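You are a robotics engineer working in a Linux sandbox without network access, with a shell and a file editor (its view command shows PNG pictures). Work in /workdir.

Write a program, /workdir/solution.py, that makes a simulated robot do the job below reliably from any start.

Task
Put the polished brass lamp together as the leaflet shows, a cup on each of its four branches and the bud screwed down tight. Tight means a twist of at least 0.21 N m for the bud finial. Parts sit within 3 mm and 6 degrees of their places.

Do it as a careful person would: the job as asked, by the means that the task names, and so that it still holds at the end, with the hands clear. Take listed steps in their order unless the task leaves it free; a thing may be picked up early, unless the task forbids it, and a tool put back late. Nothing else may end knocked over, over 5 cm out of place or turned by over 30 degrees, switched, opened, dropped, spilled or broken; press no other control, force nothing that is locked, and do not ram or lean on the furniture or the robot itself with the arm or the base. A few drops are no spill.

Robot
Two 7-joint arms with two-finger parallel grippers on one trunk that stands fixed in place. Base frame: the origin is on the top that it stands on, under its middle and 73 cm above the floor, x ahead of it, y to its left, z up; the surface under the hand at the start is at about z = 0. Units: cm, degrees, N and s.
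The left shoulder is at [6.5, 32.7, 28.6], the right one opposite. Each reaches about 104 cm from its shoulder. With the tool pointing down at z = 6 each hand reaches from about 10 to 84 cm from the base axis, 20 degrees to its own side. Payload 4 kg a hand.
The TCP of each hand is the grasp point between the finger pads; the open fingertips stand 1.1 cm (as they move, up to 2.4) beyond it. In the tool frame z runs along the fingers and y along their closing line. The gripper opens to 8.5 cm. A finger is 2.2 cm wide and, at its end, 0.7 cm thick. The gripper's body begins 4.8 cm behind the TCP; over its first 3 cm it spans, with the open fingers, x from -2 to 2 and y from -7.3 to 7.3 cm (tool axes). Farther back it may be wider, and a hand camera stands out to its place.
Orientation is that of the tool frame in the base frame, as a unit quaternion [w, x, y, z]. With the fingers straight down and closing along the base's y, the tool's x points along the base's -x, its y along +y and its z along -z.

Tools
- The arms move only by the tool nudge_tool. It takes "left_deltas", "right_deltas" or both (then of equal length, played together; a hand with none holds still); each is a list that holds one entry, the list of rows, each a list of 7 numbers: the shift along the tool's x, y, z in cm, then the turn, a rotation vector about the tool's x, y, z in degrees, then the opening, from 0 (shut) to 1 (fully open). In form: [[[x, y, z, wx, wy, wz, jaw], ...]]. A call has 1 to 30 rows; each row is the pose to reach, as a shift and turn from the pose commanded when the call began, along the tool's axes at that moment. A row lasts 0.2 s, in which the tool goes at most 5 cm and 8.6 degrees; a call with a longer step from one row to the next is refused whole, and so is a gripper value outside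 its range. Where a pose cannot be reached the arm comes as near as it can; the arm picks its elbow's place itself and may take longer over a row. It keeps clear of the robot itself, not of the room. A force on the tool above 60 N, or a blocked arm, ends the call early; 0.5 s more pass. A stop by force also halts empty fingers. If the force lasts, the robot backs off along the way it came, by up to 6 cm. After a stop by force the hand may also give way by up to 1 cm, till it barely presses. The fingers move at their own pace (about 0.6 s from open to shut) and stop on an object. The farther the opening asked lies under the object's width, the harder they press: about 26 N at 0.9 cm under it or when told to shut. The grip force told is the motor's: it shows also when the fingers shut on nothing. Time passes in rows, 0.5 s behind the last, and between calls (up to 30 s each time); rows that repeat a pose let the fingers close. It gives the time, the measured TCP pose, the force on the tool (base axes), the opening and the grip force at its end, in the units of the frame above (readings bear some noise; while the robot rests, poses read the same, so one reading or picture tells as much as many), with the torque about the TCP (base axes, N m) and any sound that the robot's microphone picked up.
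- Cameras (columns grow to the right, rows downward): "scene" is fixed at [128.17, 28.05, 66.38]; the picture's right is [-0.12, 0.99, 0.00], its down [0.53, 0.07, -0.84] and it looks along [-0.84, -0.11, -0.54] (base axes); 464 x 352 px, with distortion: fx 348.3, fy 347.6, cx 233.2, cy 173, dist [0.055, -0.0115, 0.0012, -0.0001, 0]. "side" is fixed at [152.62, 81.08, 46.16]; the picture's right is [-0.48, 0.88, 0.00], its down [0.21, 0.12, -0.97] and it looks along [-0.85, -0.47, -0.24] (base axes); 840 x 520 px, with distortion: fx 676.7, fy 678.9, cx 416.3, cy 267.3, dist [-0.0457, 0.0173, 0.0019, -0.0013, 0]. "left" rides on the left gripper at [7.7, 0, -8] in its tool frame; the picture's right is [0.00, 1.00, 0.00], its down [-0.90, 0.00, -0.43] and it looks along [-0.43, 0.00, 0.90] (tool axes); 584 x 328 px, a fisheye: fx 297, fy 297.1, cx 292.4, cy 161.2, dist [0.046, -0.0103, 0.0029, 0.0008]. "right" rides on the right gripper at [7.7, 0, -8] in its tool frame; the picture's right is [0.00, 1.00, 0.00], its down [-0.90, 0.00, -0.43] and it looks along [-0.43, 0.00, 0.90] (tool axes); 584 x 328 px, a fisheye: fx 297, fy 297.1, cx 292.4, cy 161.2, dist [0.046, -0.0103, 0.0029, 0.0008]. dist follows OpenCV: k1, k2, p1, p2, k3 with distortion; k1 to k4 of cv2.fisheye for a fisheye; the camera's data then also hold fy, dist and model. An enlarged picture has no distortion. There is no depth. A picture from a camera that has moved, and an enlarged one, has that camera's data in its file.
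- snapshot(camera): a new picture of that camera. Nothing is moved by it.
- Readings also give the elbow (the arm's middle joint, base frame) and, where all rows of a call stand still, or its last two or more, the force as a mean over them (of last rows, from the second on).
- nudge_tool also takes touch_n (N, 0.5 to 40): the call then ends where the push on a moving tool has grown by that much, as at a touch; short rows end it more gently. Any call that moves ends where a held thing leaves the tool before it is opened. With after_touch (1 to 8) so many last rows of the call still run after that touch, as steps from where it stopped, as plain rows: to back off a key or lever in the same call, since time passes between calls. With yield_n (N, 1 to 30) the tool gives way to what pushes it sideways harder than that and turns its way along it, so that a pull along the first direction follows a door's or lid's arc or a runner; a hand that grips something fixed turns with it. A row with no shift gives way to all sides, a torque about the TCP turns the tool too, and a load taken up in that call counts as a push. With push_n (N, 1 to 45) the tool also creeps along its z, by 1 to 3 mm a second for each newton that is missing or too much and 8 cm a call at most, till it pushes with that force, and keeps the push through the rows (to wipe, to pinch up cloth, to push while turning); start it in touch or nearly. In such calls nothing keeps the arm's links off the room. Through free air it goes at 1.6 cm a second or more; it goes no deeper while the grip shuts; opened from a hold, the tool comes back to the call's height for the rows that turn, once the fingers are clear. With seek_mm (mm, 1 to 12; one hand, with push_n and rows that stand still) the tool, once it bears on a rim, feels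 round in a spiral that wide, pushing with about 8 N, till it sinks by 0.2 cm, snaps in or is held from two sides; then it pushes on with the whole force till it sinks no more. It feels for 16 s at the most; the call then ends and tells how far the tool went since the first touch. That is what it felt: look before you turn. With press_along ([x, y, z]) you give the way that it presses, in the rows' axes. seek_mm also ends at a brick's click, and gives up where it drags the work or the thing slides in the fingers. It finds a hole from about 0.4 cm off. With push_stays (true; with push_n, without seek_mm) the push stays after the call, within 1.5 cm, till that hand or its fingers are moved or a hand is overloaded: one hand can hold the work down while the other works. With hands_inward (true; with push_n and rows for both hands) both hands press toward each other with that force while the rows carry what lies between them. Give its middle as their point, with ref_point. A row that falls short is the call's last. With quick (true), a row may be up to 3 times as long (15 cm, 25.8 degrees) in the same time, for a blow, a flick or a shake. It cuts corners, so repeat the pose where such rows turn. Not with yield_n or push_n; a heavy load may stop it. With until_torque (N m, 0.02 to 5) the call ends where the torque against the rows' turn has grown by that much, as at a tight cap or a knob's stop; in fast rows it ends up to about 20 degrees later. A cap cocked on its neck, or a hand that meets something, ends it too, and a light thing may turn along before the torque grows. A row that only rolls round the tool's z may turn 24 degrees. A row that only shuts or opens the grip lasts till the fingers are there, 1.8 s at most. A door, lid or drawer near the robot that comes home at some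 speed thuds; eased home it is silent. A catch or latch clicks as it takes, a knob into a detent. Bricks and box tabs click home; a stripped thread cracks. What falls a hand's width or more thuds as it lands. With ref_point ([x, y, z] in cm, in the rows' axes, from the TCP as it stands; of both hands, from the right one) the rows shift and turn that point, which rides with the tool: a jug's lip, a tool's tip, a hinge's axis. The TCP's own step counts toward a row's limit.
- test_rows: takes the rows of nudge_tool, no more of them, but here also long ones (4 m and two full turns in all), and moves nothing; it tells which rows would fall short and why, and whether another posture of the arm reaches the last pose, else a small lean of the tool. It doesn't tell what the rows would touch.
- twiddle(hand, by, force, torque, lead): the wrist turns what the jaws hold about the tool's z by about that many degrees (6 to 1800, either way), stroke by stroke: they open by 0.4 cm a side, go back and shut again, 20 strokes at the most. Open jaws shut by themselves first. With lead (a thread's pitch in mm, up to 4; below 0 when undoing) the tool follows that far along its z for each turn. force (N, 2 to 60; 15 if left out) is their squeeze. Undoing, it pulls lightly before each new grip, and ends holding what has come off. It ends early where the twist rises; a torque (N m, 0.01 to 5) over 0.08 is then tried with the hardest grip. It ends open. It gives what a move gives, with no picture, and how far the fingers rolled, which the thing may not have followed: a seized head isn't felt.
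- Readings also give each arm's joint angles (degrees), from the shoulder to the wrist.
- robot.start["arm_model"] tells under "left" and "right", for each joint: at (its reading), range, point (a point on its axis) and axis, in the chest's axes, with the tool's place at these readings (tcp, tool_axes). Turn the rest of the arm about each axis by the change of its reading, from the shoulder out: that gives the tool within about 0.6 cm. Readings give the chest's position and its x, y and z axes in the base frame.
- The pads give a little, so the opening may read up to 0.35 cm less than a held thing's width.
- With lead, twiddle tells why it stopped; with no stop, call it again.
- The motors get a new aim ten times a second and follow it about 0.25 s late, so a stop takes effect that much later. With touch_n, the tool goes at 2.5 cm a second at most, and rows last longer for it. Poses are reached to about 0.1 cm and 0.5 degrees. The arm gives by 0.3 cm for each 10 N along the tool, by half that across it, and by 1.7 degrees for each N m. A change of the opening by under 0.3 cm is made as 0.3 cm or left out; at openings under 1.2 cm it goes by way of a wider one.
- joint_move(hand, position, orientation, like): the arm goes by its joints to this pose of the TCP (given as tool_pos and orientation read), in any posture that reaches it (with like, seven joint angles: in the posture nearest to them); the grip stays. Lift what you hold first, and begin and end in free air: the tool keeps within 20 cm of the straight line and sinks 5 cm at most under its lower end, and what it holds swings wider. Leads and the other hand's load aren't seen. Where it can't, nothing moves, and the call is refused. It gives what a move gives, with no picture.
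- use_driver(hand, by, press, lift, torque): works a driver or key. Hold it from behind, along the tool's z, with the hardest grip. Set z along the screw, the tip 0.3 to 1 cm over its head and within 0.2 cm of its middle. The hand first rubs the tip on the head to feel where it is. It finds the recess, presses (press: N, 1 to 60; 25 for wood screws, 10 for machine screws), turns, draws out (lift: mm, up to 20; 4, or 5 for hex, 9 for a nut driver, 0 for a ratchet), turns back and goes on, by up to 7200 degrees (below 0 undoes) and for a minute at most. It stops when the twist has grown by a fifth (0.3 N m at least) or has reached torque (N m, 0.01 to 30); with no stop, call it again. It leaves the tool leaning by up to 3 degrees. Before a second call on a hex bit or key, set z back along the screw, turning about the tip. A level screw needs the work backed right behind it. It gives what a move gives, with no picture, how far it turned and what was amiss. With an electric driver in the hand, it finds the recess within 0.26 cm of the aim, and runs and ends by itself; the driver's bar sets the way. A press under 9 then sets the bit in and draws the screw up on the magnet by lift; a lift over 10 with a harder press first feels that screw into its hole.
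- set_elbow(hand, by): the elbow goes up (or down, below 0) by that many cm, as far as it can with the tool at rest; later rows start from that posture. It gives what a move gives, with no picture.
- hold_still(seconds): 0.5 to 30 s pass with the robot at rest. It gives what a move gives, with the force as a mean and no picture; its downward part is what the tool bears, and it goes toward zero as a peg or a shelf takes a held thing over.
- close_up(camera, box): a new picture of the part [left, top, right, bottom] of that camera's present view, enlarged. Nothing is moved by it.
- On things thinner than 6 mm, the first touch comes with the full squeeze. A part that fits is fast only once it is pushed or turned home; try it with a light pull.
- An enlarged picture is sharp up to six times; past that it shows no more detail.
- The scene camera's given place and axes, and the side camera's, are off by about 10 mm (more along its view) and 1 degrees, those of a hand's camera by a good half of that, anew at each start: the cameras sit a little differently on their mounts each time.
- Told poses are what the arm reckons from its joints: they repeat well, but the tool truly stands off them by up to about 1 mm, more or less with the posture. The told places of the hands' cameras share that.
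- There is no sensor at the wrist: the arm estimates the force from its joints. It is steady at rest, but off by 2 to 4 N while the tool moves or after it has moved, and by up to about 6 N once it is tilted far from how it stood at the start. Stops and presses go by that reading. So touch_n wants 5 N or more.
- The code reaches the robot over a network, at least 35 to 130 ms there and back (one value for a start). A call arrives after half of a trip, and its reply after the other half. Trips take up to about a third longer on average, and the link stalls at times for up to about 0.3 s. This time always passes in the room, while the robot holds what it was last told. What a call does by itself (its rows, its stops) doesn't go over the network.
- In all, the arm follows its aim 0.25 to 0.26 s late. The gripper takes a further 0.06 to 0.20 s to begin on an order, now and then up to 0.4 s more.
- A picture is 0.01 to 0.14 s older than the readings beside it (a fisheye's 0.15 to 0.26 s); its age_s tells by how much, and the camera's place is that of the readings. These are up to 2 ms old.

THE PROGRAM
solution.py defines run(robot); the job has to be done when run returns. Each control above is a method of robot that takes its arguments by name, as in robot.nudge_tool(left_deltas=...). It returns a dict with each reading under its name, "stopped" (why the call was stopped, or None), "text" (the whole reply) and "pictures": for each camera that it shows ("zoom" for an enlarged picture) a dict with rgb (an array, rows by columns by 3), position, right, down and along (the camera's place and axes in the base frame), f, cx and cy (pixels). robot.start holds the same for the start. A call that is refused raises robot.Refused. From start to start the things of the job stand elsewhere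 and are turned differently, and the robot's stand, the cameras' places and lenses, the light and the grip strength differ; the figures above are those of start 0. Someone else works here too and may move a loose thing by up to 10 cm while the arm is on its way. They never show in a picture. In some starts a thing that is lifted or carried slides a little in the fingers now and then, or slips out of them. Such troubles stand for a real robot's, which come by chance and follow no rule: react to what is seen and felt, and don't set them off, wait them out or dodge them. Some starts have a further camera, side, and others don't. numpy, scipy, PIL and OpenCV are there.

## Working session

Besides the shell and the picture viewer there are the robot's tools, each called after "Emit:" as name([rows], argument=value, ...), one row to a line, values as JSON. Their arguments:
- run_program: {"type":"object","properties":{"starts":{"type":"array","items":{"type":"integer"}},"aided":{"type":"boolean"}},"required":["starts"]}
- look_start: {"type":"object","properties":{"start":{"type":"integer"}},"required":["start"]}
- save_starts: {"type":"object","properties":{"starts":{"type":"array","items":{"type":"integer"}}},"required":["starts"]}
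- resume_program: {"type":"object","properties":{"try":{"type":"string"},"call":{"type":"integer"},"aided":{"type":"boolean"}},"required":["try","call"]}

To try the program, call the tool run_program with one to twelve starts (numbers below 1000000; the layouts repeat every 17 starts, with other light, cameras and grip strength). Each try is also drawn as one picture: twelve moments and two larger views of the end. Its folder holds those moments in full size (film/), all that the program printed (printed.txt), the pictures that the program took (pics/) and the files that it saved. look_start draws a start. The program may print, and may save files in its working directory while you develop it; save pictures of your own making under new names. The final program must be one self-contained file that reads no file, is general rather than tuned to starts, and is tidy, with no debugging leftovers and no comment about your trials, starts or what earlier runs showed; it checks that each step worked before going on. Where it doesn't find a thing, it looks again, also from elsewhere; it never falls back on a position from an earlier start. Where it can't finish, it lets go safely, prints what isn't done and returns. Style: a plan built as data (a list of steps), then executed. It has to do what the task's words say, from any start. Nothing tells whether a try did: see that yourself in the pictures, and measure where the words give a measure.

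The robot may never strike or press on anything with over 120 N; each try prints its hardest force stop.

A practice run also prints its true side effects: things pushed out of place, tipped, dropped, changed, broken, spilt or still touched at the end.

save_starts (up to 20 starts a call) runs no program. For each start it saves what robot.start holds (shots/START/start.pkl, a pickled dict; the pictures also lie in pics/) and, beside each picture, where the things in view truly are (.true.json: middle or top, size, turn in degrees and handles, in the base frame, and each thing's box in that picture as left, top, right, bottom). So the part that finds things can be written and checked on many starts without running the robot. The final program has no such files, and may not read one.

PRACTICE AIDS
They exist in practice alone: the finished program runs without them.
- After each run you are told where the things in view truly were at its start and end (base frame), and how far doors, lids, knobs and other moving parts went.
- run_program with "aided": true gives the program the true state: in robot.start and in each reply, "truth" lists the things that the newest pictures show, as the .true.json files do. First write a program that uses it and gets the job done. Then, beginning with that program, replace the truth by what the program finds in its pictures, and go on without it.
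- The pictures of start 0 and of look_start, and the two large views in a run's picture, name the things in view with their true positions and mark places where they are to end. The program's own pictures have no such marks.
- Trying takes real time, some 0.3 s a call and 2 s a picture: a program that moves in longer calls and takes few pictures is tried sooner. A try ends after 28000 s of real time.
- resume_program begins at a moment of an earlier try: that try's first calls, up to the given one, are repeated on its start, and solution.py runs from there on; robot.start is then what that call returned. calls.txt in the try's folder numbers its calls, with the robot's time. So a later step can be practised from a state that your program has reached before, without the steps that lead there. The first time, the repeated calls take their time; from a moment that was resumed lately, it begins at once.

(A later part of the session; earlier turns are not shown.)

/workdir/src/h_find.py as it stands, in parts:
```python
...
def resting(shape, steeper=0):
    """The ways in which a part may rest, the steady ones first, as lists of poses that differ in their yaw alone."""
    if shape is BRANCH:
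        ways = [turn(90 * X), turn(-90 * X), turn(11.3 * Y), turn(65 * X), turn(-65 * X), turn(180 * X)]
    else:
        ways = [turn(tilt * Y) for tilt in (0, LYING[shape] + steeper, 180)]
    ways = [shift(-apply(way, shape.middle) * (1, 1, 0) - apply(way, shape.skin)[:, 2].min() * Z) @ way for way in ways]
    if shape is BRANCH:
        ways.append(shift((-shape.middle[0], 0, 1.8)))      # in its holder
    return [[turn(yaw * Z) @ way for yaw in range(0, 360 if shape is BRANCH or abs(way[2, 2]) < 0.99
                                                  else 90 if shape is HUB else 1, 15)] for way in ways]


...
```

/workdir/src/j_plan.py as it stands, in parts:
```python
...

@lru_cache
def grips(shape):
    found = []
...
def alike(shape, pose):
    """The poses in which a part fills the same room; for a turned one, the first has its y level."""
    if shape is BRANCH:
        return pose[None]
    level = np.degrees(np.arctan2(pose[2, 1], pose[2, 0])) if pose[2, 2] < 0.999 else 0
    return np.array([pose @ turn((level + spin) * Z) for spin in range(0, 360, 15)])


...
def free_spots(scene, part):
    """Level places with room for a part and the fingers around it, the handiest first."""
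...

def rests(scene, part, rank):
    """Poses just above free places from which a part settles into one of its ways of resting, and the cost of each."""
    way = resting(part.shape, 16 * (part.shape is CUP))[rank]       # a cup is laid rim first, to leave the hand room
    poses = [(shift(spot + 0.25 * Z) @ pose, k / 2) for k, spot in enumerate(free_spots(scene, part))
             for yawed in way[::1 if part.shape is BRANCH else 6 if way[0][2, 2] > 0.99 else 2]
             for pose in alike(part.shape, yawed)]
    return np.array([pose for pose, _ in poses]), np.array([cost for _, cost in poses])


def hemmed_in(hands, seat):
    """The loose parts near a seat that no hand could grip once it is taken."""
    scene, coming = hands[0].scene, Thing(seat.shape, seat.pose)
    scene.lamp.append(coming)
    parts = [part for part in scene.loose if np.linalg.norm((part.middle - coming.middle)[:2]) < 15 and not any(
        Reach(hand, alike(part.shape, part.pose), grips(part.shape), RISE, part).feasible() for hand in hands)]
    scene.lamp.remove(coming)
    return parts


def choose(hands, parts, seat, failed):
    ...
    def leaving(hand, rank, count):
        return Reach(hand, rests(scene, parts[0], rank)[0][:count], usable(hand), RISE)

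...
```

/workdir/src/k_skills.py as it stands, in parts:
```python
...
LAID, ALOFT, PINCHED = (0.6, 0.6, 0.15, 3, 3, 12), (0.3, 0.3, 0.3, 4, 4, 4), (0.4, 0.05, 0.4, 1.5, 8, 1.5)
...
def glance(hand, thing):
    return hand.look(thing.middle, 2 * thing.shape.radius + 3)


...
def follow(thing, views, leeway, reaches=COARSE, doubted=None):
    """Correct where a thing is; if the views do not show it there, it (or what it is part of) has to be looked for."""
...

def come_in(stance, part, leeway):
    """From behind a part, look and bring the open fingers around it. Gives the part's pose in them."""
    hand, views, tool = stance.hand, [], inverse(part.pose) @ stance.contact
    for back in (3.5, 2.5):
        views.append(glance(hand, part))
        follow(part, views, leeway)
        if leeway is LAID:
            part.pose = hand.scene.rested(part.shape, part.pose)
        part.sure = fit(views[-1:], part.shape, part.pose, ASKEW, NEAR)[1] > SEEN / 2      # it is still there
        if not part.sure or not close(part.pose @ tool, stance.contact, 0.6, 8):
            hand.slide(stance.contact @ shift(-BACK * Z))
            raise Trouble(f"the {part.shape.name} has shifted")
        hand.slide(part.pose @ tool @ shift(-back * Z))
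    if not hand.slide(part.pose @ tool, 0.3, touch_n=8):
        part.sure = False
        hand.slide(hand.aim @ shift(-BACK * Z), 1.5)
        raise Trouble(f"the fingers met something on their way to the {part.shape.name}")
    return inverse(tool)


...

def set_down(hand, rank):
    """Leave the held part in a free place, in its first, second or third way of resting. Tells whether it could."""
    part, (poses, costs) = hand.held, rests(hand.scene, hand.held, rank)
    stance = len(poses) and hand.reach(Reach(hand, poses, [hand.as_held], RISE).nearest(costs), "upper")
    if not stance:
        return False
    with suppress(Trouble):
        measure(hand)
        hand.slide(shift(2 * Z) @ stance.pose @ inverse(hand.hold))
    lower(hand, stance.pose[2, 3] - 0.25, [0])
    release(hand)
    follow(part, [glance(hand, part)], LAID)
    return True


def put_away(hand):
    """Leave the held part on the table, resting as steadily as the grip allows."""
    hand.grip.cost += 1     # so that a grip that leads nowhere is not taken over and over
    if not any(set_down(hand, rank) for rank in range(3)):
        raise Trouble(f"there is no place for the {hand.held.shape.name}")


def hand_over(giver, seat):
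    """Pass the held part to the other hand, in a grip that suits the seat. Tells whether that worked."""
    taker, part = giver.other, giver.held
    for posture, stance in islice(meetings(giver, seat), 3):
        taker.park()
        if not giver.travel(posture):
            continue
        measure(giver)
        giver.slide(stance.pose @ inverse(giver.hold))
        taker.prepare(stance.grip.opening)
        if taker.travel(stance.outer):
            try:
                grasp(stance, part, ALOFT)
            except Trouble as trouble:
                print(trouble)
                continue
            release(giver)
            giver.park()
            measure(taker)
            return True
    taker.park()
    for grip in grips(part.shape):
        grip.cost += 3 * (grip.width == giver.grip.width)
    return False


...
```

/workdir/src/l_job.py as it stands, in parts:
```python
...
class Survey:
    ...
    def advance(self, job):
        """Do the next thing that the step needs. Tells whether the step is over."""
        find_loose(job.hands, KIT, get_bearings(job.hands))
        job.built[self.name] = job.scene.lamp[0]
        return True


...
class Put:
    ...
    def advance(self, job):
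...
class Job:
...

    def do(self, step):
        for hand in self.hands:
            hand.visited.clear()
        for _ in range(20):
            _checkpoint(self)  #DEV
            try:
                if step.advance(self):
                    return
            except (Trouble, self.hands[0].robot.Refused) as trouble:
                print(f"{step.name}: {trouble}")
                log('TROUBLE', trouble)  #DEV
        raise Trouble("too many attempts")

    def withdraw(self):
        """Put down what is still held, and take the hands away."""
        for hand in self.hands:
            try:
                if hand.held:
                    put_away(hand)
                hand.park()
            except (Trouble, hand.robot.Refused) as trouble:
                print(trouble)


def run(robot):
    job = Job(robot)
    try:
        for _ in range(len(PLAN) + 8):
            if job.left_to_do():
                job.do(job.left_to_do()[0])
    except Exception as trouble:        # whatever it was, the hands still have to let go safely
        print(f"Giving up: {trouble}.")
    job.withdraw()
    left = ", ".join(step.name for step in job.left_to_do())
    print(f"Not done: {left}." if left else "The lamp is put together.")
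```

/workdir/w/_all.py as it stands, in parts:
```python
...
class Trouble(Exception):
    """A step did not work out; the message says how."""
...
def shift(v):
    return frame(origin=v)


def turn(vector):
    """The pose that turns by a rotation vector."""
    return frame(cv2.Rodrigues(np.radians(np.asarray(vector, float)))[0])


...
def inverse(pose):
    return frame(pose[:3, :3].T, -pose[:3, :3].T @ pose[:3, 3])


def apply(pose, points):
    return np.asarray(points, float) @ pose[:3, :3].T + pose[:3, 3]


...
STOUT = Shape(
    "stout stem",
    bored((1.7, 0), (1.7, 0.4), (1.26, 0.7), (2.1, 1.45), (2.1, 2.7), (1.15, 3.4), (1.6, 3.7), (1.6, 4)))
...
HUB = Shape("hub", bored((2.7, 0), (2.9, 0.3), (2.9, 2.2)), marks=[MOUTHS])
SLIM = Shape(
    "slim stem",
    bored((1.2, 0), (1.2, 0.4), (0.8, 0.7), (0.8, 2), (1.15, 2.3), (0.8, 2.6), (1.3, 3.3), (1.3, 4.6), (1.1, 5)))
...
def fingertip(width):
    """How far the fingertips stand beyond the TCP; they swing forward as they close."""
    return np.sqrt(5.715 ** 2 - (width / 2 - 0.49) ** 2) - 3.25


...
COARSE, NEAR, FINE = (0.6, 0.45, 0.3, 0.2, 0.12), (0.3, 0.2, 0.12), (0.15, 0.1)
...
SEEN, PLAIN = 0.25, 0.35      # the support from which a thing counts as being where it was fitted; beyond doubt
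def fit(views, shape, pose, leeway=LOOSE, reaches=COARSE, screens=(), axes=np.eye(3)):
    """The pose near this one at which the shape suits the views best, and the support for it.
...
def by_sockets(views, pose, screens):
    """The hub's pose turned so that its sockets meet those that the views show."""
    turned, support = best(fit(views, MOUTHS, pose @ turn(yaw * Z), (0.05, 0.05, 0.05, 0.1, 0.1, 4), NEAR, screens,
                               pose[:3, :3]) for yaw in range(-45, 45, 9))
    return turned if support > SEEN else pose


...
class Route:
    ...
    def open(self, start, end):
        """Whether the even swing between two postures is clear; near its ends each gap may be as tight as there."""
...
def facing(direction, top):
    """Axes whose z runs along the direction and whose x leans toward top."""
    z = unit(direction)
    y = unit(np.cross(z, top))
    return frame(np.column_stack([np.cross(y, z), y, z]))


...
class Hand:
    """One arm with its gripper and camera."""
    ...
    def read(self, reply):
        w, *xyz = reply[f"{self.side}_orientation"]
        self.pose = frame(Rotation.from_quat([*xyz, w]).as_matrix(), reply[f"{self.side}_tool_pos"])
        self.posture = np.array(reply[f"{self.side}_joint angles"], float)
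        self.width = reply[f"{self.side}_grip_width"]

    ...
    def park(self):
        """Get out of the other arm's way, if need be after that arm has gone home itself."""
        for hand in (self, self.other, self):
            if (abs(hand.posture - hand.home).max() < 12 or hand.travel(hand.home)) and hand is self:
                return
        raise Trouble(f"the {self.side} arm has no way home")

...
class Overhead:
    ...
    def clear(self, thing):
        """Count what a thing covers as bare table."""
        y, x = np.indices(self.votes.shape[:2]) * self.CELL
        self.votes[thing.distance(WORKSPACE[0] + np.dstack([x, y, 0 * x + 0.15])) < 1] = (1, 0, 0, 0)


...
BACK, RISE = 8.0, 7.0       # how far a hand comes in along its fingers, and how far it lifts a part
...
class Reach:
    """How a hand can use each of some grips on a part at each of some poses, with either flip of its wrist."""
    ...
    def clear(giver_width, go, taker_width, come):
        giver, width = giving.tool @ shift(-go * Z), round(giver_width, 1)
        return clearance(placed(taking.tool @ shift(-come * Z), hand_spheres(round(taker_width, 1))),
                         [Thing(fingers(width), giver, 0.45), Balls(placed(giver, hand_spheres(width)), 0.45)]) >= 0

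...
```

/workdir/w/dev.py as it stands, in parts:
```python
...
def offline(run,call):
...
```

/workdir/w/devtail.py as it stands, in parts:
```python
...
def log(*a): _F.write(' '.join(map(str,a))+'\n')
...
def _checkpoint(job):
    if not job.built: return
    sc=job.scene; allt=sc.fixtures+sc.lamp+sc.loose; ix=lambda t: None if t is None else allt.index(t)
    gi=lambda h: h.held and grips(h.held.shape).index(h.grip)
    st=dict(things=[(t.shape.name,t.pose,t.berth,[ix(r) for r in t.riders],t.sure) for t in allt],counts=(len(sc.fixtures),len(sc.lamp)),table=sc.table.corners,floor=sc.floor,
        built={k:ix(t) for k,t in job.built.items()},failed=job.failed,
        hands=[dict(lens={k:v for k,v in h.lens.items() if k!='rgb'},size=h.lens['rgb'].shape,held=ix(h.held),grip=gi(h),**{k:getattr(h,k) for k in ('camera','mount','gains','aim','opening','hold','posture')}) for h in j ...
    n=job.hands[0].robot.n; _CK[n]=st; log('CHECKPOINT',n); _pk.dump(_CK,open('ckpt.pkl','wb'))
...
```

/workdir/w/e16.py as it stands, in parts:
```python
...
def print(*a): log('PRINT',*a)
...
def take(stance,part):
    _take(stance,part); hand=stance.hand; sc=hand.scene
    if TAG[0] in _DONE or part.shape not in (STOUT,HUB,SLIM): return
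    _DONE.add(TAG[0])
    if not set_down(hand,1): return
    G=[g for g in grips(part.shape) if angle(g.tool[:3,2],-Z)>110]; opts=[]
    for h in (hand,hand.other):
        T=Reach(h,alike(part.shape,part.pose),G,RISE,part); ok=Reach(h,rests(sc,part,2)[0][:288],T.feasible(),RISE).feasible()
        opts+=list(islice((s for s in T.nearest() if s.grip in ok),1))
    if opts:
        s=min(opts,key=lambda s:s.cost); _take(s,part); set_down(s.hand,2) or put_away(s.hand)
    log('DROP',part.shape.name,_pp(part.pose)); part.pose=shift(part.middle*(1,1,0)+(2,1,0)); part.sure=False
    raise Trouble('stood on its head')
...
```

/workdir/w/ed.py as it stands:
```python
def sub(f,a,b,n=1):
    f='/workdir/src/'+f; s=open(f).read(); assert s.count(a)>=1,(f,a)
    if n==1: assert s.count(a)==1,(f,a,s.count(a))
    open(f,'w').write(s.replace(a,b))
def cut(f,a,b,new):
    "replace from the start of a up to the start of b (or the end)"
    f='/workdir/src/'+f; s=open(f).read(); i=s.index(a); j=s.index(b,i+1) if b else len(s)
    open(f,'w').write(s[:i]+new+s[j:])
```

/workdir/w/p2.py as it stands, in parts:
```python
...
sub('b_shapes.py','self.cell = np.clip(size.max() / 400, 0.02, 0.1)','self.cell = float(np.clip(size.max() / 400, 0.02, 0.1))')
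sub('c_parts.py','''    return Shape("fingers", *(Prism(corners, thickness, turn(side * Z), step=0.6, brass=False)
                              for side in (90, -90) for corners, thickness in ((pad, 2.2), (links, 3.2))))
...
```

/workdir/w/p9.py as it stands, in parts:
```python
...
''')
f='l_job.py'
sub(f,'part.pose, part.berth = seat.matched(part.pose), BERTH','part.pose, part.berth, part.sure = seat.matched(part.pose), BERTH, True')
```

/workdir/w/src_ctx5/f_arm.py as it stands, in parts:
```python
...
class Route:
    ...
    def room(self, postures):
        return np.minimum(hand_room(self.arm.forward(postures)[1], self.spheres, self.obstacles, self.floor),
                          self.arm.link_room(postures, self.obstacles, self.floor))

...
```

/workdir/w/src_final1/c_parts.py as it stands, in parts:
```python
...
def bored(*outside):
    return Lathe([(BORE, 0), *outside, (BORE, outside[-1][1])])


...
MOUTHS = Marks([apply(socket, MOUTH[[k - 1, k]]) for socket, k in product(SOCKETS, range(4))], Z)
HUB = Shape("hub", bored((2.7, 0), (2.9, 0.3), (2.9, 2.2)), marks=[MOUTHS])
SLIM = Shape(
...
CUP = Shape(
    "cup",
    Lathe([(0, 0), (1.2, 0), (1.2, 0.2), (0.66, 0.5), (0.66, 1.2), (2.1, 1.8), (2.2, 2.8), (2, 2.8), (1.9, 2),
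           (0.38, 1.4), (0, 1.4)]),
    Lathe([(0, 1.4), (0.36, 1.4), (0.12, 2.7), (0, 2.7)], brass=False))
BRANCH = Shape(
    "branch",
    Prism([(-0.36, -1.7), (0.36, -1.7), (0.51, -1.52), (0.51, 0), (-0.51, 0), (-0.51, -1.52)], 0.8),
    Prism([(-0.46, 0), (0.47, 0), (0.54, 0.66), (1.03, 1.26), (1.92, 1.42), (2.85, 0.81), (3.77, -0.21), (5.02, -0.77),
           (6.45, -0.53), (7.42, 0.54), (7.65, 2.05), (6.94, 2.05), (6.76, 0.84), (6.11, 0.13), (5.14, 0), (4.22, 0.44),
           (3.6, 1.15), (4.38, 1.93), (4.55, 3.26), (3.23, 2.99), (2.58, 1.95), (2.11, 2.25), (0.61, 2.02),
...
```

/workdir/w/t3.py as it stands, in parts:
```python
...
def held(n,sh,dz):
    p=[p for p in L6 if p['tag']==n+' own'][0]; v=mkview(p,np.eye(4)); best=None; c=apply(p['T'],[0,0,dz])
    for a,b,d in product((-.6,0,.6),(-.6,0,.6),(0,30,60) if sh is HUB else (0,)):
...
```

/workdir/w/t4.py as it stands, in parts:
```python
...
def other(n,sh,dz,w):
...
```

```bash
cd /workdir; cat src/f_arm.py
```

```text
# ----------------------------------------------------------------------------------------------------- arms

UPPER_ARM, FOREARM, WRIST = 42.07, 31.43, 30.95
JOINT_LOW = np.array([-175, -126, -175, 2, -175, -117, -175])
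JOINT_HIGH = np.array([175, 126, 175, 145, 175, 117, 175])
SWIVELS = np.array([0, 20, -20, 40, -40, 60, -60])
WORKSPACE = np.array([(-32, -82, 0), (92, 82, 100)])
HALF_TURN = np.diag([-1.0, -1, 1])


def euler(order, angles):
    matrices = Rotation.from_euler(order, angles.reshape(-1, len(order)), degrees=True).as_matrix()
    return matrices.reshape(*angles.shape[:-1], 3, 3)


def zyz(axes, sign):
    """The angles of a ball joint that turns about z, y and z; the sign is that of the middle one."""
    return np.degrees(np.stack([np.arctan2(sign * axes[..., 1, 2], sign * axes[..., 0, 2]),
                                sign * np.arccos(np.clip(axes[..., 2, 2], -1, 1)),
                                np.arctan2(sign * axes[..., 2, 1], -sign * axes[..., 2, 0])], axis=-1))


class Arm:
    """The geometry of one arm: ball joints at the shoulder and the wrist, with the elbow between them."""

    def __init__(self, side):
        self.side, self.outward = side, 1 if side == "left" else -1
        self.shoulder = np.array([6, 33 * self.outward, 28.6])
        self.signs = np.array([-1, 1, 1, 1, 1, 1, 1] if side == "left" else [1, 1, -1, 1, -1, 1, -1])

    def sidestep(self, heading, hinge):
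        """How far the joints' sideways offsets move the elbow, given the first joint's angle and the elbow's axis."""
        heading = np.radians(heading)
        return self.outward * (1.17 * (np.cos(heading) * Y - np.sin(heading) * X) - 1.28 * hinge)

    def forward(self, postures):
        """The elbow and the tool's pose at each posture."""
        q = postures * self.signs
        upper = euler("ZYZ", q[..., :3])
        fore = upper @ euler("Y", q[..., 3:4])
        elbows = self.shoulder + UPPER_ARM * upper[..., 2] + self.sidestep(q[..., :1], upper[..., 1])
        tools = np.zeros((*q.shape[:-1], 4, 4))
        tools[..., :3, :3], tools[..., 3, 3] = fore @ euler("ZYZ", q[..., 4:]) @ HALF_TURN, 1
        tools[..., :3, 3] = elbows + FOREARM * fore[..., 2] + WRIST * tools[..., :3, 2]
        return elbows, tools

    @staticmethod
    def span(reach):
        """For each swivel the first four joint angles, and the forearm's axes, that bring the wrist so far."""
        length, ahead = np.linalg.norm(reach, axis=-1, keepdims=True), unit(reach)
        along = np.minimum((UPPER_ARM ** 2 - FOREARM ** 2 + length ** 2) / (2 * length), UPPER_ARM - 1e-4)
        up, swivel = unit(Z - ahead[..., 2:] * ahead), np.radians(SWIVELS)[:, None]
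        out = np.cos(swivel) * up + np.sin(swivel) * np.cross(ahead, up)
        elbows = along * ahead + np.sqrt(UPPER_ARM ** 2 - along ** 2) * out
        hinge = np.cross(out, ahead)
        upper, fore = (np.stack([np.cross(hinge, z), hinge, z], axis=-1) for z in (unit(elbows), unit(reach - elbows)))
        shoulder = zyz(upper, np.where(upper[..., 2, 0] > 0, -1, 1))
        return np.concatenate([shoulder, angle(elbows, reach - elbows)[..., None]], axis=-1), fore

    def solve(self, tools):
        """Postures for each pose of the tool, by the elbow's swivel and the wrist's flip, and the strain of each."""
        reach = (tools[..., :3, 3] - WRIST * tools[..., :3, 2] - self.shoulder)[..., None, :]
        first, fore = self.span(reach)
        aside = self.sidestep(first[..., :1], fore[..., 1])
        first, fore = self.span(reach - aside)
        sound = np.tile(np.linalg.norm(self.sidestep(first[..., :1], fore[..., 1]) - aside, axis=-1) < 0.3, 2)
        wrist = np.swapaxes(fore, -1, -2) @ tools[..., None, :3, :3] @ HALF_TURN
        q = np.concatenate([np.concatenate([first, zyz(wrist, flip)], axis=-1) for flip in (1, -1)], axis=-2)
        spare = np.minimum(q - JOINT_LOW, JOINT_HIGH - q).min(-1)
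        strain = (np.tile(abs(SWIVELS), 2) / 40 + np.maximum(20 - spare, 0) / 8 + (q[..., 4] / 100) ** 2
                  + np.maximum(25 - abs(q[..., 5]), 0) / 10)
        return q * self.signs, np.where(sound & (spare > 3), strain, np.inf)

    def links(self, postures):
        """Spheres along the upper arm and the forearm."""
        elbows, tools = self.forward(postures)
        elbows, wrists = elbows[..., None, :], (tools[..., :3, 3] - WRIST * tools[..., :3, 2])[..., None, :]
        centres = np.concatenate([self.shoulder + (elbows - self.shoulder) * np.linspace(0.48, 1, 5)[:, None],
                                  elbows + (wrists - elbows) * np.linspace(0.2, 0.8, 4)[:, None]], axis=-2)
        radii = np.broadcast_to(np.array([5.5, 5, 5, 5.5, 6.8, 5.5, 4.8, 4.6, 4.8])[:, None], (*centres.shape[:-1], 1))
        return np.concatenate([centres, radii], axis=-1)

    def bulk(self, postures):
        """Spheres along the links and the wrist, up to the gripper's body."""
        wrists = placed(self.forward(postures)[1], chain(-14 * Z, -31 * Z, 5.5, 4))
        return np.concatenate([self.links(postures), wrists], axis=-2)

    def link_gaps(self, postures, obstacles, floor):
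        """The gaps between the links and the floor, each obstacle, and the own wrist and gripper."""
        links, bulk = self.links(postures), placed(self.forward(postures)[1], chain(-18 * Z, 0 * Z, 7, 4))
        own = np.linalg.norm(links[..., :4, None, :3] - bulk[..., None, :, :3], axis=-1).min((-1, -2)) - 14
        return np.concatenate([gaps(links, obstacles, floor + 2), [own]])


def hand_gaps(tools, spheres, obstacles, floor, enough=2.0):
    """The gaps between a hand at each pose and the floor, each obstacle, and the bounds of its workspace."""
    points = tools[..., None, :3, 3] - np.array([[0], [WRIST]]) * tools[..., None, :3, 2]
    inside = np.minimum(points - WORKSPACE[0], WORKSPACE[1] - points)[..., :2].min((-1, -2))
    return np.concatenate([gaps(placed(tools, spheres), obstacles, floor, enough), [inside]])


class Route:
    """Ways in joint space for an arm with what it holds, through postures in free air where need be."""
    MARGIN = 2.0

    def __init__(self, arm, spheres, obstacles, floor):
        self.arm, self.spheres, self.obstacles, self.floor = arm, spheres, obstacles, floor

    def gaps(self, postures):
        return np.concatenate([hand_gaps(self.arm.forward(postures)[1], self.spheres, self.obstacles, self.floor),
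                               self.arm.link_gaps(postures, self.obstacles, self.floor)])

    def open(self, start, end):
        """Whether the even swing between two postures is clear; near its ends each gap may be as tight as there."""
        extremes = placed(self.arm.forward(np.linspace(start, end, 8))[1], chain(-10 * X - WRIST * Z, 8 * X, 0, 2))
        length = np.linalg.norm(np.diff(extremes, axis=0), axis=-1).max(-1).sum()
        postures = np.linspace(start, end, int(length / 2) + 3)
        room, path = self.gaps(postures), self.arm.forward(postures)[1][:, :3, 3]
        eased = [room[:, k, None] - 0.05 + 0.15 * np.linalg.norm(path - path[k], axis=1) for k in (0, -1)]
        return bool(np.all(room >= np.minimum(self.MARGIN, np.minimum(*eased))))

    def legs(self, start, end):
        """The swing cut into legs on which the tool keeps as near the straight line as joint_move wants it."""
        path = self.arm.forward(np.linspace(start, end, 15))[1][:, :3, 3]
        line = path[-1] - path[0]
        share = np.clip((path - path[0]) @ line / (line @ line + 1e-9), 0, 1)
        if (np.linalg.norm(path - path[0] - share[:, None] * line, axis=1).max() < 14
                and path[:, 2].min() > min(path[0, 2], path[-1, 2]) - 3):
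            return [end]
        return self.legs(start, (start + end) / 2) + self.legs((start + end) / 2, end)

    def stops(self, start, end, count):
        """Clear postures to go by: above both ends, with the arm reared up, and strewn about these."""
        rng, found = np.random.default_rng(count), []
        for posture in (start, end):
            tool = self.arm.forward(posture)[1]
            options, strain = self.arm.solve(np.array([shift(up * Z) @ tool @ shift(-back * Z)
                                                       for up, back in product((0, 6, 14, 24), (0, 8))][1:]))
            distance = abs(options - posture).sum(-1) + 10 * strain
            found += [q[d.argmin()] for q, d in zip(options, distance) if np.isfinite(d.min())]
        for base, wrist, rear in product((0, 0.5, 1), (0, 0.5, 1), (0.35, 0.7, 1)):
            found.append(start + (end - start) * np.repeat([base, wrist], (4, 3)))
            found[-1][1:4] += rear * ((-5, 0, 85) - found[-1][1:4])
        strewn = rng.choice(found, count) + rng.normal(0, (20, 12, 12, 15, 20, 20, 20), (count, 7))
        found = np.clip(np.array([*found, *strewn]), JOINT_LOW + 6, JOINT_HIGH - 6)
        return found[self.gaps(found).min(0) >= self.MARGIN]

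    def find(self, start, end, refused):
        """The postures after the start, or none; ways that begin by going to a refused posture are left out."""
        for count in (0, 1, 60, 200):
            nodes = np.array([start, end, *(self.stops(start, end, count) if count else [])])
            costs = np.linalg.norm(nodes[:, None] - nodes, axis=-1) + 25
            checked = set()
            for _ in range(400):
                total, before = dijkstra(costs, indices=0, return_predecessors=True)
                if np.isinf(total[1]):
                    break
                way = [1]
                while way[0]:
                    way.insert(0, before[way[0]])
                for a, b in zip(way, way[1:]):
                    barred = a == 0 and any(abs(self.legs(start, nodes[b])[0] - q).max() < 5 for q in refused)
                    if barred or (a, b) not in checked and not self.open(nodes[a], nodes[b]):
                        costs[a, b] = costs[b, a] = np.inf
                        break
                    checked.add((a, b))
                else:
                    return [leg for a, b in zip(way, way[1:]) for leg in self.legs(nodes[a], nodes[b])]
        return []
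```

```bash
cd /workdir; cp -r src w/src_ctx11; cat w/ed.py; cat > w/p10.py <<'E'
exec(open('w/ed.py').read())
sub('c_parts.py','bored((2.7, 0), (2.9, 0.3)','bored((2.6, 0), (2.9, 0.3)')
sub('h_find.py','''@lru_cache
def resting(''','''def grounded(shape, pose):
    """The pose shifted so that the part rests on the ground with its middle above the origin."""
    return shift(-apply(pose, shape.middle) * (1, 1, 0) - apply(pose, shape.skin)[:, 2].min() * Z) @ pose


@lru_cache
def resting(''')
sub('h_find.py','''    ways = [shift(-apply(way, shape.middle) * (1, 1, 0) - apply(way, shape.skin)[:, 2].min() * Z) @ way for way in ways]
''','''    ways = [grounded(shape, way) for way in ways]
''')
cut('j_plan.py','def rests(','def hemmed_in(','''def ways_to_lay(shape):
    """The three steadiest ways of resting; a cup goes on its side rim first, to leave the hand room."""
    return resting(shape, 16 * (shape is CUP))[:3]


def rests(scene, part, way):
    """Poses just above free places from which a part settles into a way of resting, and the cost of each."""
    poses = [(shift(spot + 0.25 * Z) @ pose, k / 2) for k, spot in enumerate(free_spots(scene, part))
             for yawed in way[::1 if part.shape is BRANCH else 6 if way[0][2, 2] > 0.99 else 2]
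             for pose in alike(part.shape, yawed)]
    return np.array([pose for pose, _ in poses]), np.array([cost for _, cost in poses])


''')
sub('j_plan.py','rests(scene, parts[0], rank)[0][:count]','rests(scene, parts[0], ways_to_lay(shape)[rank])[0][:count]')
E
python w/p10.py; grep -n "rests(\|def hemmed_in" -A0 src/*.py; sed -n 215,240p src/j_plan.py
```

```text
def sub(f,a,b,n=1):
    f='/workdir/src/'+f; s=open(f).read(); assert s.count(a)>=1,(f,a)
    if n==1: assert s.count(a)==1,(f,a,s.count(a))
    open(f,'w').write(s.replace(a,b))
def cut(f,a,b,new):
    "replace from the start of a up to the start of b (or the end)"
    f='/workdir/src/'+f; s=open(f).read(); i=s.index(a); j=s.index(b,i+1) if b else len(s)
    open(f,'w').write(s[:i]+new+s[j:])
src/j_plan.py:233:def rests(scene, part, way):
--
src/j_plan.py:241:def hemmed_in(hands, seat):
--
src/j_plan.py:266:        return Reach(hand, rests(scene, parts[0], ways_to_lay(shape)[rank])[0][:count], usable(hand), RISE)
--
src/k_skills.py:152:    part, (poses, costs) = hand.held, rests(hand.scene, hand.held, rank)
        x = (inverse(self.pose) @ tipped(pose, Z))[:2, 0]
        return self.pose @ turn(np.degrees(np.arctan2(x[1], x[0])) * (self.shape is not BRANCH) * Z)

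    def reach(self, hand, choice):
        return Reach(hand, alike(self.shape, self.pose), [grip for grip in choice if grip.final], self.rise)


def takers(giving, seating):
    """The best few grips with which the other hand can take a part over and then seat it."""
    ranked = sorted(seating.feasible(), key=lambda grip: grip.cost + seating.costs[seating.grips.index(grip)].min())
    return list(islice((grip for grip in ranked if compatible(giving, grip)), 6))


def ways_to_lay(shape):
    """The three steadiest ways of resting; a cup goes on its side rim first, to leave the hand room."""
    return resting(shape, 16 * (shape is CUP))[:3]


def rests(scene, part, way):
    """Poses just above free places from which a part settles into a way of resting, and the cost of each."""
    poses = [(shift(spot + 0.25 * Z) @ pose, k / 2) for k, spot in enumerate(free_spots(scene, part))
             for yawed in way[::1 if part.shape is BRANCH else 6 if way[0][2, 2] > 0.99 else 2]
             for pose in alike(part.shape, yawed)]
    return np.array([pose for pose, _ in poses]), np.array([cost for _, cost in poses])
```

```bash
cd /workdir; cat > w/p11.py <<'E'
exec(open('w/ed.py').read())
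sub('k_skills.py','''def set_down(hand, rank):
    """Leave the held part in a free place, in its first, second or third way of resting. Tells whether it could."""
    part, (poses, costs) = hand.held, rests(hand.scene, hand.held, rank)
''','''def set_down(hand, way):
    """Leave the held part in a free place, in this way of resting. Tells whether it could."""
    part, (poses, costs) = hand.held, rests(hand.scene, hand.held, way)
''')
cut('k_skills.py','def put_away(','def hand_over(','''def put_away(hand):
    """Leave the held part on the table, resting as steadily as the grip allows, or else just as it hangs."""
    shape = hand.held.shape
    hanging = grounded(shape, facing(-Z, X) @ hand.hold)
    hanging[2, 3] += max(fingertip(hand.width) - (hanging @ inverse(hand.hold))[2, 3], 0)
    hand.grip.cost += 1     # so that a grip that leads nowhere is not taken over and over
    hand.other.park()
    for way in [*ways_to_lay(shape), [turn(yaw * Z) @ hanging for yaw in range(0, 360, 15)]]:
        if set_down(hand, way):
            return
    raise Trouble(f"there is no place for the {shape.name}")


''')
sub('k_skills.py','''def come_in(stance, part, leeway):''','''def tell_ends_apart(part, views):
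    """From afar the two ends of a bored part look alike; see in close views that it is the way round as reckoned."""
    def support(start):
        pose, found = fit(views, part.shape, start, LAID)
        return fit(views, HUB, by_sockets(views, pose, ()), LAID, NEAR)[1] if part.shape is HUB else found

    reverse = part.pose @ shift(part.shape.middle) @ turn(180 * X) @ shift(-part.shape.middle)
    log('      ends %.2f %.2f' % (support(part.pose), support(reverse)))  #DEV
    if support(reverse) > max(support(part.pose), PLAIN) + 0.1:
        part.pose = reverse
        raise Trouble(f"the {part.shape.name} is the other way round")


def come_in(stance, part, leeway):''')
sub('k_skills.py','''    hand, views, tool = stance.hand, [], inverse(part.pose) @ stance.contact
    for back in (3.5, 2.5):
        views.append(glance(hand, part))
        follow(part, views, leeway)
''','''    hand, views, tool = stance.hand, [], inverse(part.pose) @ stance.contact
    for back in (3.5, 2.5):
        views.append(glance(hand, part))
        if len(views) == 1 and part.shape in (STOUT, HUB, SLIM):
            tell_ends_apart(part, views)
        follow(part, views, leeway)
''')
cut('l_job.py','    def do(self, step):','def run(robot)','''    def do(self, step):
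        """Carry out a step. Where the same trouble comes twice in a row, the grip is given up for a new one."""
        last = None
        for hand in self.hands:
            hand.visited.clear()
        for _ in range(20):
            _checkpoint(self)  #DEV
            try:
                if step.advance(self):
                    return
                last = None
            except (Trouble, self.hands[0].robot.Refused) as trouble:
                print(f"{step.name}: {trouble}")
                log('TROUBLE', trouble)  #DEV
                for hand in self.hands:
                    if hand.held and str(trouble) == last:
                        hand.held.sure = False
                last = str(trouble)
        raise Trouble("too many attempts")

    def withdraw(self):
        """Put down what is still held, and take the hands away."""
        for action, hand in [*((put_away, hand) for hand in self.hands if hand.held), *product([Hand.park], self.hands)]:
            try:
                action(hand)
            except (Trouble, hand.robot.Refused) as trouble:
                print(trouble)


''')
E
python w/p11.py; grep -n "set_down\|rests(" w/e15.py w/e16.py; cat w/e15.py | tail -32
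```

```text
w/e16.py:23:    if not set_down(hand,1): return
w/e16.py:26:        T=Reach(h,alike(part.shape,part.pose),G,RISE,part); ok=Reach(h,rests(sc,part,2)[0][:288],T.feasible(),RISE).feasible()
w/e16.py:29:        s=min(opts,key=lambda s:s.cost); _take(s,part); set_down(s.hand,2) or put_away(s.hand)
    robot,job=_job(robot)
    try:
        for _ in range(len(PLAN)+8):
            if not job.left_to_do() or PLAN.index(job.left_to_do()[0])>=last: break
            step=job.left_to_do()[0]; TAG[0]=step.name; log('STEP',step.name); job.do(step); _save()
            if step is PLAN[0]: log('found',[(p.shape.name,p.middle.round(1).tolist(),round(angle(p.pose[:3,2],Z)),p.sure) for p in job.scene.loose])
        log('ALL DONE' if not job.left_to_do() else 'NOT DONE')
    except Exception:
        log(traceback.format_exc()[-1500:])
    try: job.withdraw()
    except Exception: log(traceback.format_exc()[-1500:])
    _save(); log('real',_tm.time()-_T0,'cpu',_tm.process_time(),'MB',__import__('resource').getrusage(0).ru_maxrss//1024)
def run(robot): devrun(robot)
# drop test: once for some steps the part is let go above the table
_take=take; _DROPPED=set(); _R=[None]
def take(stance,part):
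    _take(stance,part); hand=stance.hand; sc=hand.scene
    if _R[0] is None: _R[0]=np.random.default_rng(int(abs(sc.lamp[0].pose[0,3])*1000))
    rng=_R[0]
    if TAG[0] in _DROPPED: return
    _DROPPED.add(TAG[0])
    if rng.uniform()>{CUP:.55,BRANCH:.15,DISH:.4}.get(part.shape,.5): return
    spots=[s for s in free_spots(sc,part) if sc.table.distance(*s[:2,None])<-14]
    if not spots: return
    spot=spots[rng.integers(len(spots))]
    head=part.shape in(CUP,HUB,STOUT,SLIM) and rng.uniform()<.7
    for height in (4,6,8,10,13,16) if head else (10,14):
        R=[turn(rng.uniform(0,360)*Z)@turn((rng.uniform(150,180) if head else rng.uniform(0,40) if part.shape is DISH else rng.uniform(0,120))*Y)@turn(rng.uniform(0,360)*Z) for _ in range(300)]
        tools=np.array([shift(spot+height*Z)@r@shift(-part.shape.middle)@inverse(hand.hold) for r in R])
        if hand.visit(tools): break
    else: return
    log('DROP',part.shape.name,_pp(part.pose)); raise hand.lose()
```

```bash
cd /workdir; cat > w/p12.py <<'E'
exec(open('w/ed.py').read())
cut('l_job.py','    def withdraw(self):','def run(robot)','''    def withdraw(self):
        """Put down what is still held, and take the hands away."""
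        for hand, action in product(self.hands, (put_away, Hand.park)):
            try:
                if hand.held or action is Hand.park:
                    action(hand)
            except (Trouble, hand.robot.Refused) as trouble:
                print(trouble)


''')
s=open('w/e16.py').read()
s=s.replace('set_down(hand,1)','set_down(hand,ways_to_lay(part.shape)[1])').replace('rests(sc,part,2)','rests(sc,part,ways_to_lay(part.shape)[2])').replace('set_down(s.hand,2)','set_down(s.hand,ways_to_lay(part.shape)[2])')
s=s.replace('''    if TAG[0] in _DONE or part.shape''','''    if TAG[0]=='branch 2' and TAG[0] not in _DONE:
        global ways_to_lay
        _DONE.add(TAG[0]); keep=ways_to_lay; ways_to_lay=lambda s:[]; log('DROP hanging')
        try: put_away(hand)
        finally: ways_to_lay=keep
        raise Trouble('left hanging')
    if TAG[0] in _DONE or part.shape''')
open('w/e16.py','w').write(s)
E
python w/p12.py; w/build.sh w/e16.py; cat > w/t93.py <<'E'
exec(open('w/dev.py').read())
job=offline('033_start108',1028); hand=[h for h in job.hands if h.held][0]; shape=hand.held.shape
hanging = grounded(shape, facing(-Z, X) @ hand.hold)
hanging[2, 3] += max(fingertip(hand.width) - (hanging @ inverse(hand.hold))[2, 3], 0)
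for way in [*ways_to_lay(shape), [turn(yaw * Z) @ hanging for yaw in range(0, 360, 15)]]:
    poses,costs=rests(job.scene,hand.held,way); R=Reach(hand,poses,[hand.as_held],RISE); print(len(poses),np.isfinite(R.costs).sum())
E
python w/t93.py
```

```text
2549 solution.py
144 0
144 0
144 0
144 288
```

Emit:
run_program(starts=[102,103,105,108,109,112])

```text
start 102: the program ran to its end; ended at 1155 s after 626 calls; force stops 0; side effects: none; picture: runs/034_start102/film.png
truly, at the start (base frame, cm): lamp foot middle [32.4, 10.4, 10.1], turned -60.0 degrees; stout lamp stem middle [40.2, 36.6, 2.8], turned -137.0 degrees; branch hub middle [46.6, 26.8, 1.9], turned 115.0 degrees; slim lamp stem middle [54.7, 24.0, 3.3], turned 35.0 degrees; crown dish middle [51.6, 43.2, 2.0], turned 41.0 degrees; lamp branch middle [4.6, -12.8, 2.7], turned -136.0 degrees; lamp branch middle [17.9, -22.5, 1.2], turned -157.0 degrees; lamp branch middle [18.4, -12.0, 2.7], turned -77.0 degrees; lamp branch middle [25.7, -7.9, 1.3], turned 125.0 degrees; wick cup middle [53.3, 31.4, 2.2], turned 41.0 degrees; wick cup middle [59.3, 36.6, 2.2], turned 41.0 degrees; wick cup middle [61.8, 20.1, 1.4], turned -133.0 degrees; wick cup middle [67.1, 32.7, 2.2], turned 55.0 degrees; bud finial middle [48.8, 35.5, 2.0], turned 77.0 degrees; brass lamp leaflet middle [36.9, 57.4, 13.3], turned 47.0 degrees; lamp parts board middle [52.0, 32.1, 0.4], turned 41.0 degrees
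truly, at the end (base frame, cm): lamp foot middle [32.4, 10.4, 10.1], turned -60.0 degrees; stout lamp stem middle [32.4, 10.5, 7.4], turned 127.0 degrees; branch hub middle [32.4, 10.5, 10.5], turned -14.0 degrees; slim lamp stem middle [32.4, 10.4, 14.1], turned 6.0 degrees; crown dish middle [51.6, 43.2, 2.0], turned 41.0 degrees; lamp branch middle [38.0, 9.1, 12.3], turned -14.0 degrees; lamp branch middle [33.8, 16.1, 12.3], turned 76.0 degrees; lamp branch middle [30.9, 4.9, 12.3], turned -104.0 degrees; lamp branch middle [26.8, 11.9, 12.3], turned 166.0 degrees; wick cup middle [53.3, 31.4, 2.2], turned 41.0 degrees; wick cup middle [59.3, 36.6, 2.2], turned 41.0 degrees; wick cup middle [61.8, 20.1, 1.4], turned -133.0 degrees; wick cup middle [67.1, 32.7, 2.2], turned 55.0 degrees; bud finial middle [48.8, 35.5, 2.0], turned 77.0 degrees; brass lamp leaflet middle [36.9, 57.4, 13.3], turned 47.0 degrees

start 103: the program ran to its end; ended at 1182 s after 640 calls; force stops 0; side effects: none; picture: runs/034_start103/film.png
truly, at the start (base frame, cm): lamp foot middle [25.2, 3.5, 10.1], turned -175.0 degrees; stout lamp stem middle [40.3, -18.4, 2.8], turned -92.0 degrees; branch hub middle [28.8, -17.3, 1.9], turned -76.0 degrees; slim lamp stem middle [36.2, -25.9, 3.3], turned 31.0 degrees; crown dish middle [38.8, -34.3, 2.0], turned -92.0 degrees; lamp branch middle [15.1, 42.1, 1.1], turned -16.0 degrees; lamp branch middle [33.4, 41.4, 1.2], turned 162.0 degrees; lamp branch middle [16.9, 16.0, 1.2], turned 39.0 degrees; lamp branch middle [32.6, 17.9, 2.7], turned -94.0 degrees; wick cup middle [29.2, -25.3, 2.2], turned -54.0 degrees; wick cup middle [28.8, -35.5, 2.2], turned -92.0 degrees; wick cup middle [14.1, -28.9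, 1.7], turned -90.0 degrees; wick cup middle [20.8, -35.3, 2.2], turned -92.0 degrees; bud finial middle [42.6, -27.4, 2.0], turned -88.0 degrees; brass lamp leaflet middle [57.6, -21.9, 13.3], turned -93.0 degrees; lamp parts board middle [30.5, -27.1, 0.4], turned -92.0 degrees
truly, at the end (base frame, cm): lamp foot middle [25.2, 3.5, 10.1], turned -175.0 degrees; stout lamp stem middle [25.3, 3.6, 7.4], turned -173.0 degrees; branch hub middle [25.2, 3.6, 10.5], turned -135.0 degrees; slim lamp stem middle [25.2, 3.6, 14.1], turned 1.0 degrees; crown dish middle [38.8, -34.3, 2.0], turned -92.0 degrees; lamp branch middle [29.3, -0.5, 12.3], turned -45.0 degrees; lamp branch middle [21.1, -0.5, 12.3], turned -135.0 degrees; lamp branch middle [21.1, 7.7, 12.3], turned 135.0 degrees; lamp branch middle [29.3, 7.6, 12.3], turned 45.0 degrees; wick cup middle [29.2, -25.4, 2.2], turned -54.0 degrees; wick cup middle [28.8, -35.5, 2.2], turned -92.0 degrees; wick cup middle [14.1, -28.9, 1.7], turned -90.0 degrees; wick cup middle [20.8, -35.3, 2.2], turned -92.0 degrees; bud finial middle [42.6, -27.4, 2.0], turned -88.0 degrees

start 105: the program ran to its end; ended at 1432 s after 794 calls; force stops 0; side effects: none; picture: runs/034_start105/film.png
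truly, at the start (base frame, cm): lamp foot middle [31.8, 14.2, 10.1], turned -89.0 degrees; stout lamp stem middle [38.2, 37.3, 2.8], turned -111.0 degrees; branch hub middle [43.1, 28.5, 1.9], turned 50.0 degrees; slim lamp stem middle [57.0, 17.8, 3.3], turned 82.0 degrees; crown dish middle [53.6, 45.5, 2.0], turned 138.0 degrees; lamp branch middle [9.8, -20.5, 2.1], turned -143.0 degrees; lamp branch middle [17.0, -22.5, 1.2], turned 7.0 degrees; lamp branch middle [14.1, 4.0, 0.7], turned -38.0 degrees; lamp branch middle [30.2, -10.3, 1.2], turned 25.0 degrees; wick cup middle [54.1, 31.5, 2.2], turned 45.0 degrees; wick cup middle [61.4, 38.7, 2.2], turned -108.0 degrees; wick cup middle [58.7, 25.2, 2.2], turned -172.0 degrees; wick cup middle [65.4, 31.5, 2.2], turned 45.0 degrees; bud finial middle [46.3, 35.7, 3.4], turned 45.0 degrees; brass lamp leaflet middle [33.5, 55.7, 13.3], turned 46.0 degrees; branch board middle [19.5, -11.6, 1.3], turned -45.0 degrees
truly, at the end (base frame, cm): lamp foot middle [31.8, 14.2, 10.1], turned -89.0 degrees; stout lamp stem middle [31.9, 14.2, 7.4], turned -98.0 degrees; branch hub middle [31.8, 14.1, 10.5], turned 47.0 degrees; slim lamp stem middle [31.8, 14.2, 14.1], turned 99.0 degrees; crown dish middle [53.6, 45.5, 2.0], turned 138.0 degrees; lamp branch middle [36.0, 10.1, 12.3], turned -43.0 degrees; lamp branch middle [27.9, 9.9, 12.3], turned -133.0 degrees; lamp branch middle [27.6, 18.1, 12.3], turned 137.0 degrees; lamp branch middle [35.8, 18.3, 12.3], turned 47.0 degrees; wick cup middle [54.1, 31.5, 2.2], turned 45.0 degrees; wick cup middle [61.4, 38.7, 2.2], turned -108.0 degrees; wick cup middle [58.7, 25.2, 2.2], turned -172.0 degrees; wick cup middle [65.4, 31.5, 2.2], turned 45.0 degrees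; bud finial middle [46.3, 35.7, 3.4], turned 45.0 degrees; brass lamp leaflet middle [33.5, 55.7, 13.3], turned 46.0 degrees

start 108: the program ran to its end; ended at 1123 s after 623 calls; force stops 0; side effects: none; picture: runs/034_start108/film.png
truly, at the start (base frame, cm): lamp foot middle [19.8, 4.9, 10.1], turned 175.0 degrees; stout lamp stem middle [41.7, -19.1, 2.8], turned 6.0 degrees; branch hub middle [28.5, -16.9, 1.9], turned -28.0 degrees; slim lamp stem middle [17.6, -17.4, 3.3], turned 158.0 degrees; crown dish middle [37.2, -36.3, 2.0], turned -84.0 degrees; lamp branch middle [33.9, 37.3, 2.1], turned -60.0 degrees; lamp branch middle [21.9, 35.0, 1.5], turned 176.0 degrees; lamp branch middle [18.5, 23.8, 1.5], turned 144.0 degrees; lamp branch middle [26.8, 45.2, 1.1], turned 150.0 degrees; wick cup middle [28.3, -26.9, 2.2], turned -88.0 degrees; wick cup middle [28.5, -34.9, 2.2], turned -88.0 degrees; wick cup middle [20.3, -27.2, 2.2], turned -88.0 degrees; wick cup middle [20.6, -35.2, 2.2], turned -88.0 degrees; bud finial middle [36.8, -24.2, 3.4], turned -88.0 degrees; brass lamp leaflet middle [57.2, -24.9, 13.3], turned -88.0 degrees; lamp parts board middle [29.8, -26.4, 0.4], turned -88.0 degrees
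truly, at the end (base frame, cm): lamp foot middle [19.8, 5.0, 10.1], turned 175.0 degrees; stout lamp stem middle [19.8, 5.0, 7.4], turned -53.0 degrees; branch hub middle [19.8, 5.0, 10.5], turned -30.0 degrees; slim lamp stem middle [19.8, 5.0, 14.1], turned 163.0 degrees; crown dish middle [37.2, -36.3, 2.0], turned -84.0 degrees; lamp branch middle [22.7, 10.0, 12.3], turned 60.0 degrees; lamp branch middle [16.9, 0.0, 12.3], turned -120.0 degrees; lamp branch middle [14.8, 7.9, 12.3], turned 150.0 degrees; lamp branch middle [24.8, 2.1, 12.3], turned -30.0 degrees; wick cup middle [28.3, -26.9, 2.2], turned -88.0 degrees; wick cup middle [28.5, -34.9, 2.2], turned -88.0 degrees; wick cup middle [20.3, -27.2, 2.2], turned -88.0 degrees; wick cup middle [20.6, -35.2, 2.2], turned -88.0 degrees; bud finial middle [36.8, -24.2, 3.4], turned -88.0 degrees

start 109: the program ran to its end; ended at 1102 s after 633 calls; force stops 0; side effects: none; picture: runs/034_start109/film.png
truly, at the start (base frame, cm): lamp foot middle [17.1, -1.1, 10.1], turned 90.0 degrees; stout lamp stem middle [16.2, -14.5, 2.4], turned -122.0 degrees; branch hub middle [32.4, -16.3, 1.9], turned -98.0 degrees; slim lamp stem middle [23.0, -14.9, 3.3], turned -98.0 degrees; crown dish middle [41.0, -35.7, 2.0], turned 93.0 degrees; lamp branch middle [16.0, 35.1, 1.5], turned 94.0 degrees; lamp branch middle [17.6, 19.2, 1.5], turned -105.0 degrees; lamp branch middle [32.8, 17.8, 2.1], turned -63.0 degrees; lamp branch middle [20.0, 51.0, 0.7], turned -55.0 degrees; wick cup middle [31.2, -27.2, 2.2], turned 16.0 degrees; wick cup middle [27.8, -33.3, 2.2], turned -98.0 degrees; wick cup middle [18.1, -23.7, 2.2], turned -33.0 degrees; wick cup middle [16.7, -34.4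, 2.2], turned -46.0 degrees; bud finial middle [42.0, -23.6, 2.0], turned 155.0 degrees; brass lamp leaflet middle [59.3, -26.0, 13.3], turned -85.0 degrees; lamp parts board middle [30.6, -25.1, 0.4], turned -98.0 degrees
truly, at the end (base frame, cm): lamp foot middle [17.1, -1.1, 10.1], turned 90.0 degrees; stout lamp stem middle [17.1, -1.1, 7.4], turned -97.0 degrees; branch hub middle [17.1, -1.1, 10.5], turned 150.0 degrees; slim lamp stem middle [17.1, -1.1, 14.1], turned -90.0 degrees; crown dish middle [41.0, -35.7, 2.0], turned 93.0 degrees; lamp branch middle [14.2, -6.1, 12.3], turned -120.0 degrees; lamp branch middle [12.1, 1.8, 12.3], turned 150.0 degrees; lamp branch middle [20.0, 3.9, 12.3], turned 60.0 degrees; lamp branch middle [22.1, -3.9, 12.3], turned -30.0 degrees; wick cup middle [31.2, -27.2, 2.2], turned 16.0 degrees; wick cup middle [27.8, -33.3, 2.2], turned -98.0 degrees; wick cup middle [18.1, -23.7, 2.2], turned -33.0 degrees; wick cup middle [16.7, -34.4, 2.2], turned -46.0 degrees; bud finial middle [42.0, -23.6, 2.0], turned 155.0 degrees

start 112: the program ran to its end; ended at 1023 s after 561 calls; force stops 0; side effects: none; picture: runs/034_start112/film.png
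truly, at the start (base frame, cm): lamp foot middle [32.1, -17.6, 10.1], turned 108.0 degrees; stout lamp stem middle [40.0, -36.0, 2.8], turned -90.0 degrees; branch hub middle [31.0, -36.0, 1.9], turned -90.0 degrees; slim lamp stem middle [40.3, -42.2, 3.3], turned 77.0 degrees; crown dish middle [42.7, -56.4, 2.0], turned -99.0 degrees; lamp branch middle [15.5, 21.4, 0.9], turned 82.0 degrees; lamp branch middle [18.3, 15.5, 1.2], turned -83.0 degrees; lamp branch middle [26.7, 8.6, 3.3], turned -172.0 degrees; lamp branch middle [27.6, 2.4, 3.3], turned -172.0 degrees; wick cup middle [29.0, -45.5, 2.2], turned -90.0 degrees; wick cup middle [29.0, -53.5, 2.2], turned -90.0 degrees; wick cup middle [14.0, -34.3, 1.7], turned -149.0 degrees; wick cup middle [22.5, -45.9, 2.2], turned 60.0 degrees; bud finial middle [41.3, -47.7, 2.0], turned -57.0 degrees; brass lamp leaflet middle [59.6, -45.5, 13.3], turned -88.0 degrees; lamp parts board middle [30.5, -45.0, 0.4], turned -90.0 degrees
truly, at the end (base frame, cm): lamp foot middle [32.1, -17.6, 10.1], turned 108.0 degrees; stout lamp stem middle [32.0, -17.6, 7.4], turned -127.0 degrees; branch hub middle [32.1, -17.5, 10.5], turned -77.0 degrees; slim lamp stem middle [32.1, -17.6, 14.1], turned 126.0 degrees; crown dish middle [42.7, -56.4, 2.0], turned -99.0 degrees; lamp branch middle [26.5, -18.9, 12.3], turned -167.0 degrees; lamp branch middle [33.4, -23.2, 12.3], turned -77.0 degrees; lamp branch middle [37.7, -16.2, 12.3], turned 13.0 degrees; lamp branch middle [30.8, -11.9, 12.3], turned 103.0 degrees; wick cup middle [29.0, -45.5, 2.2], turned -90.0 degrees; wick cup middle [29.0, -53.5, 2.2], turned -90.0 degrees; wick cup middle [14.0, -34.3, 1.7], turned -149.0 degrees; wick cup middle [22.5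, -45.9, 2.2], turned 60.0 degrees; bud finial middle [41.3, -47.7, 2.0], turned -57.0 degrees
```

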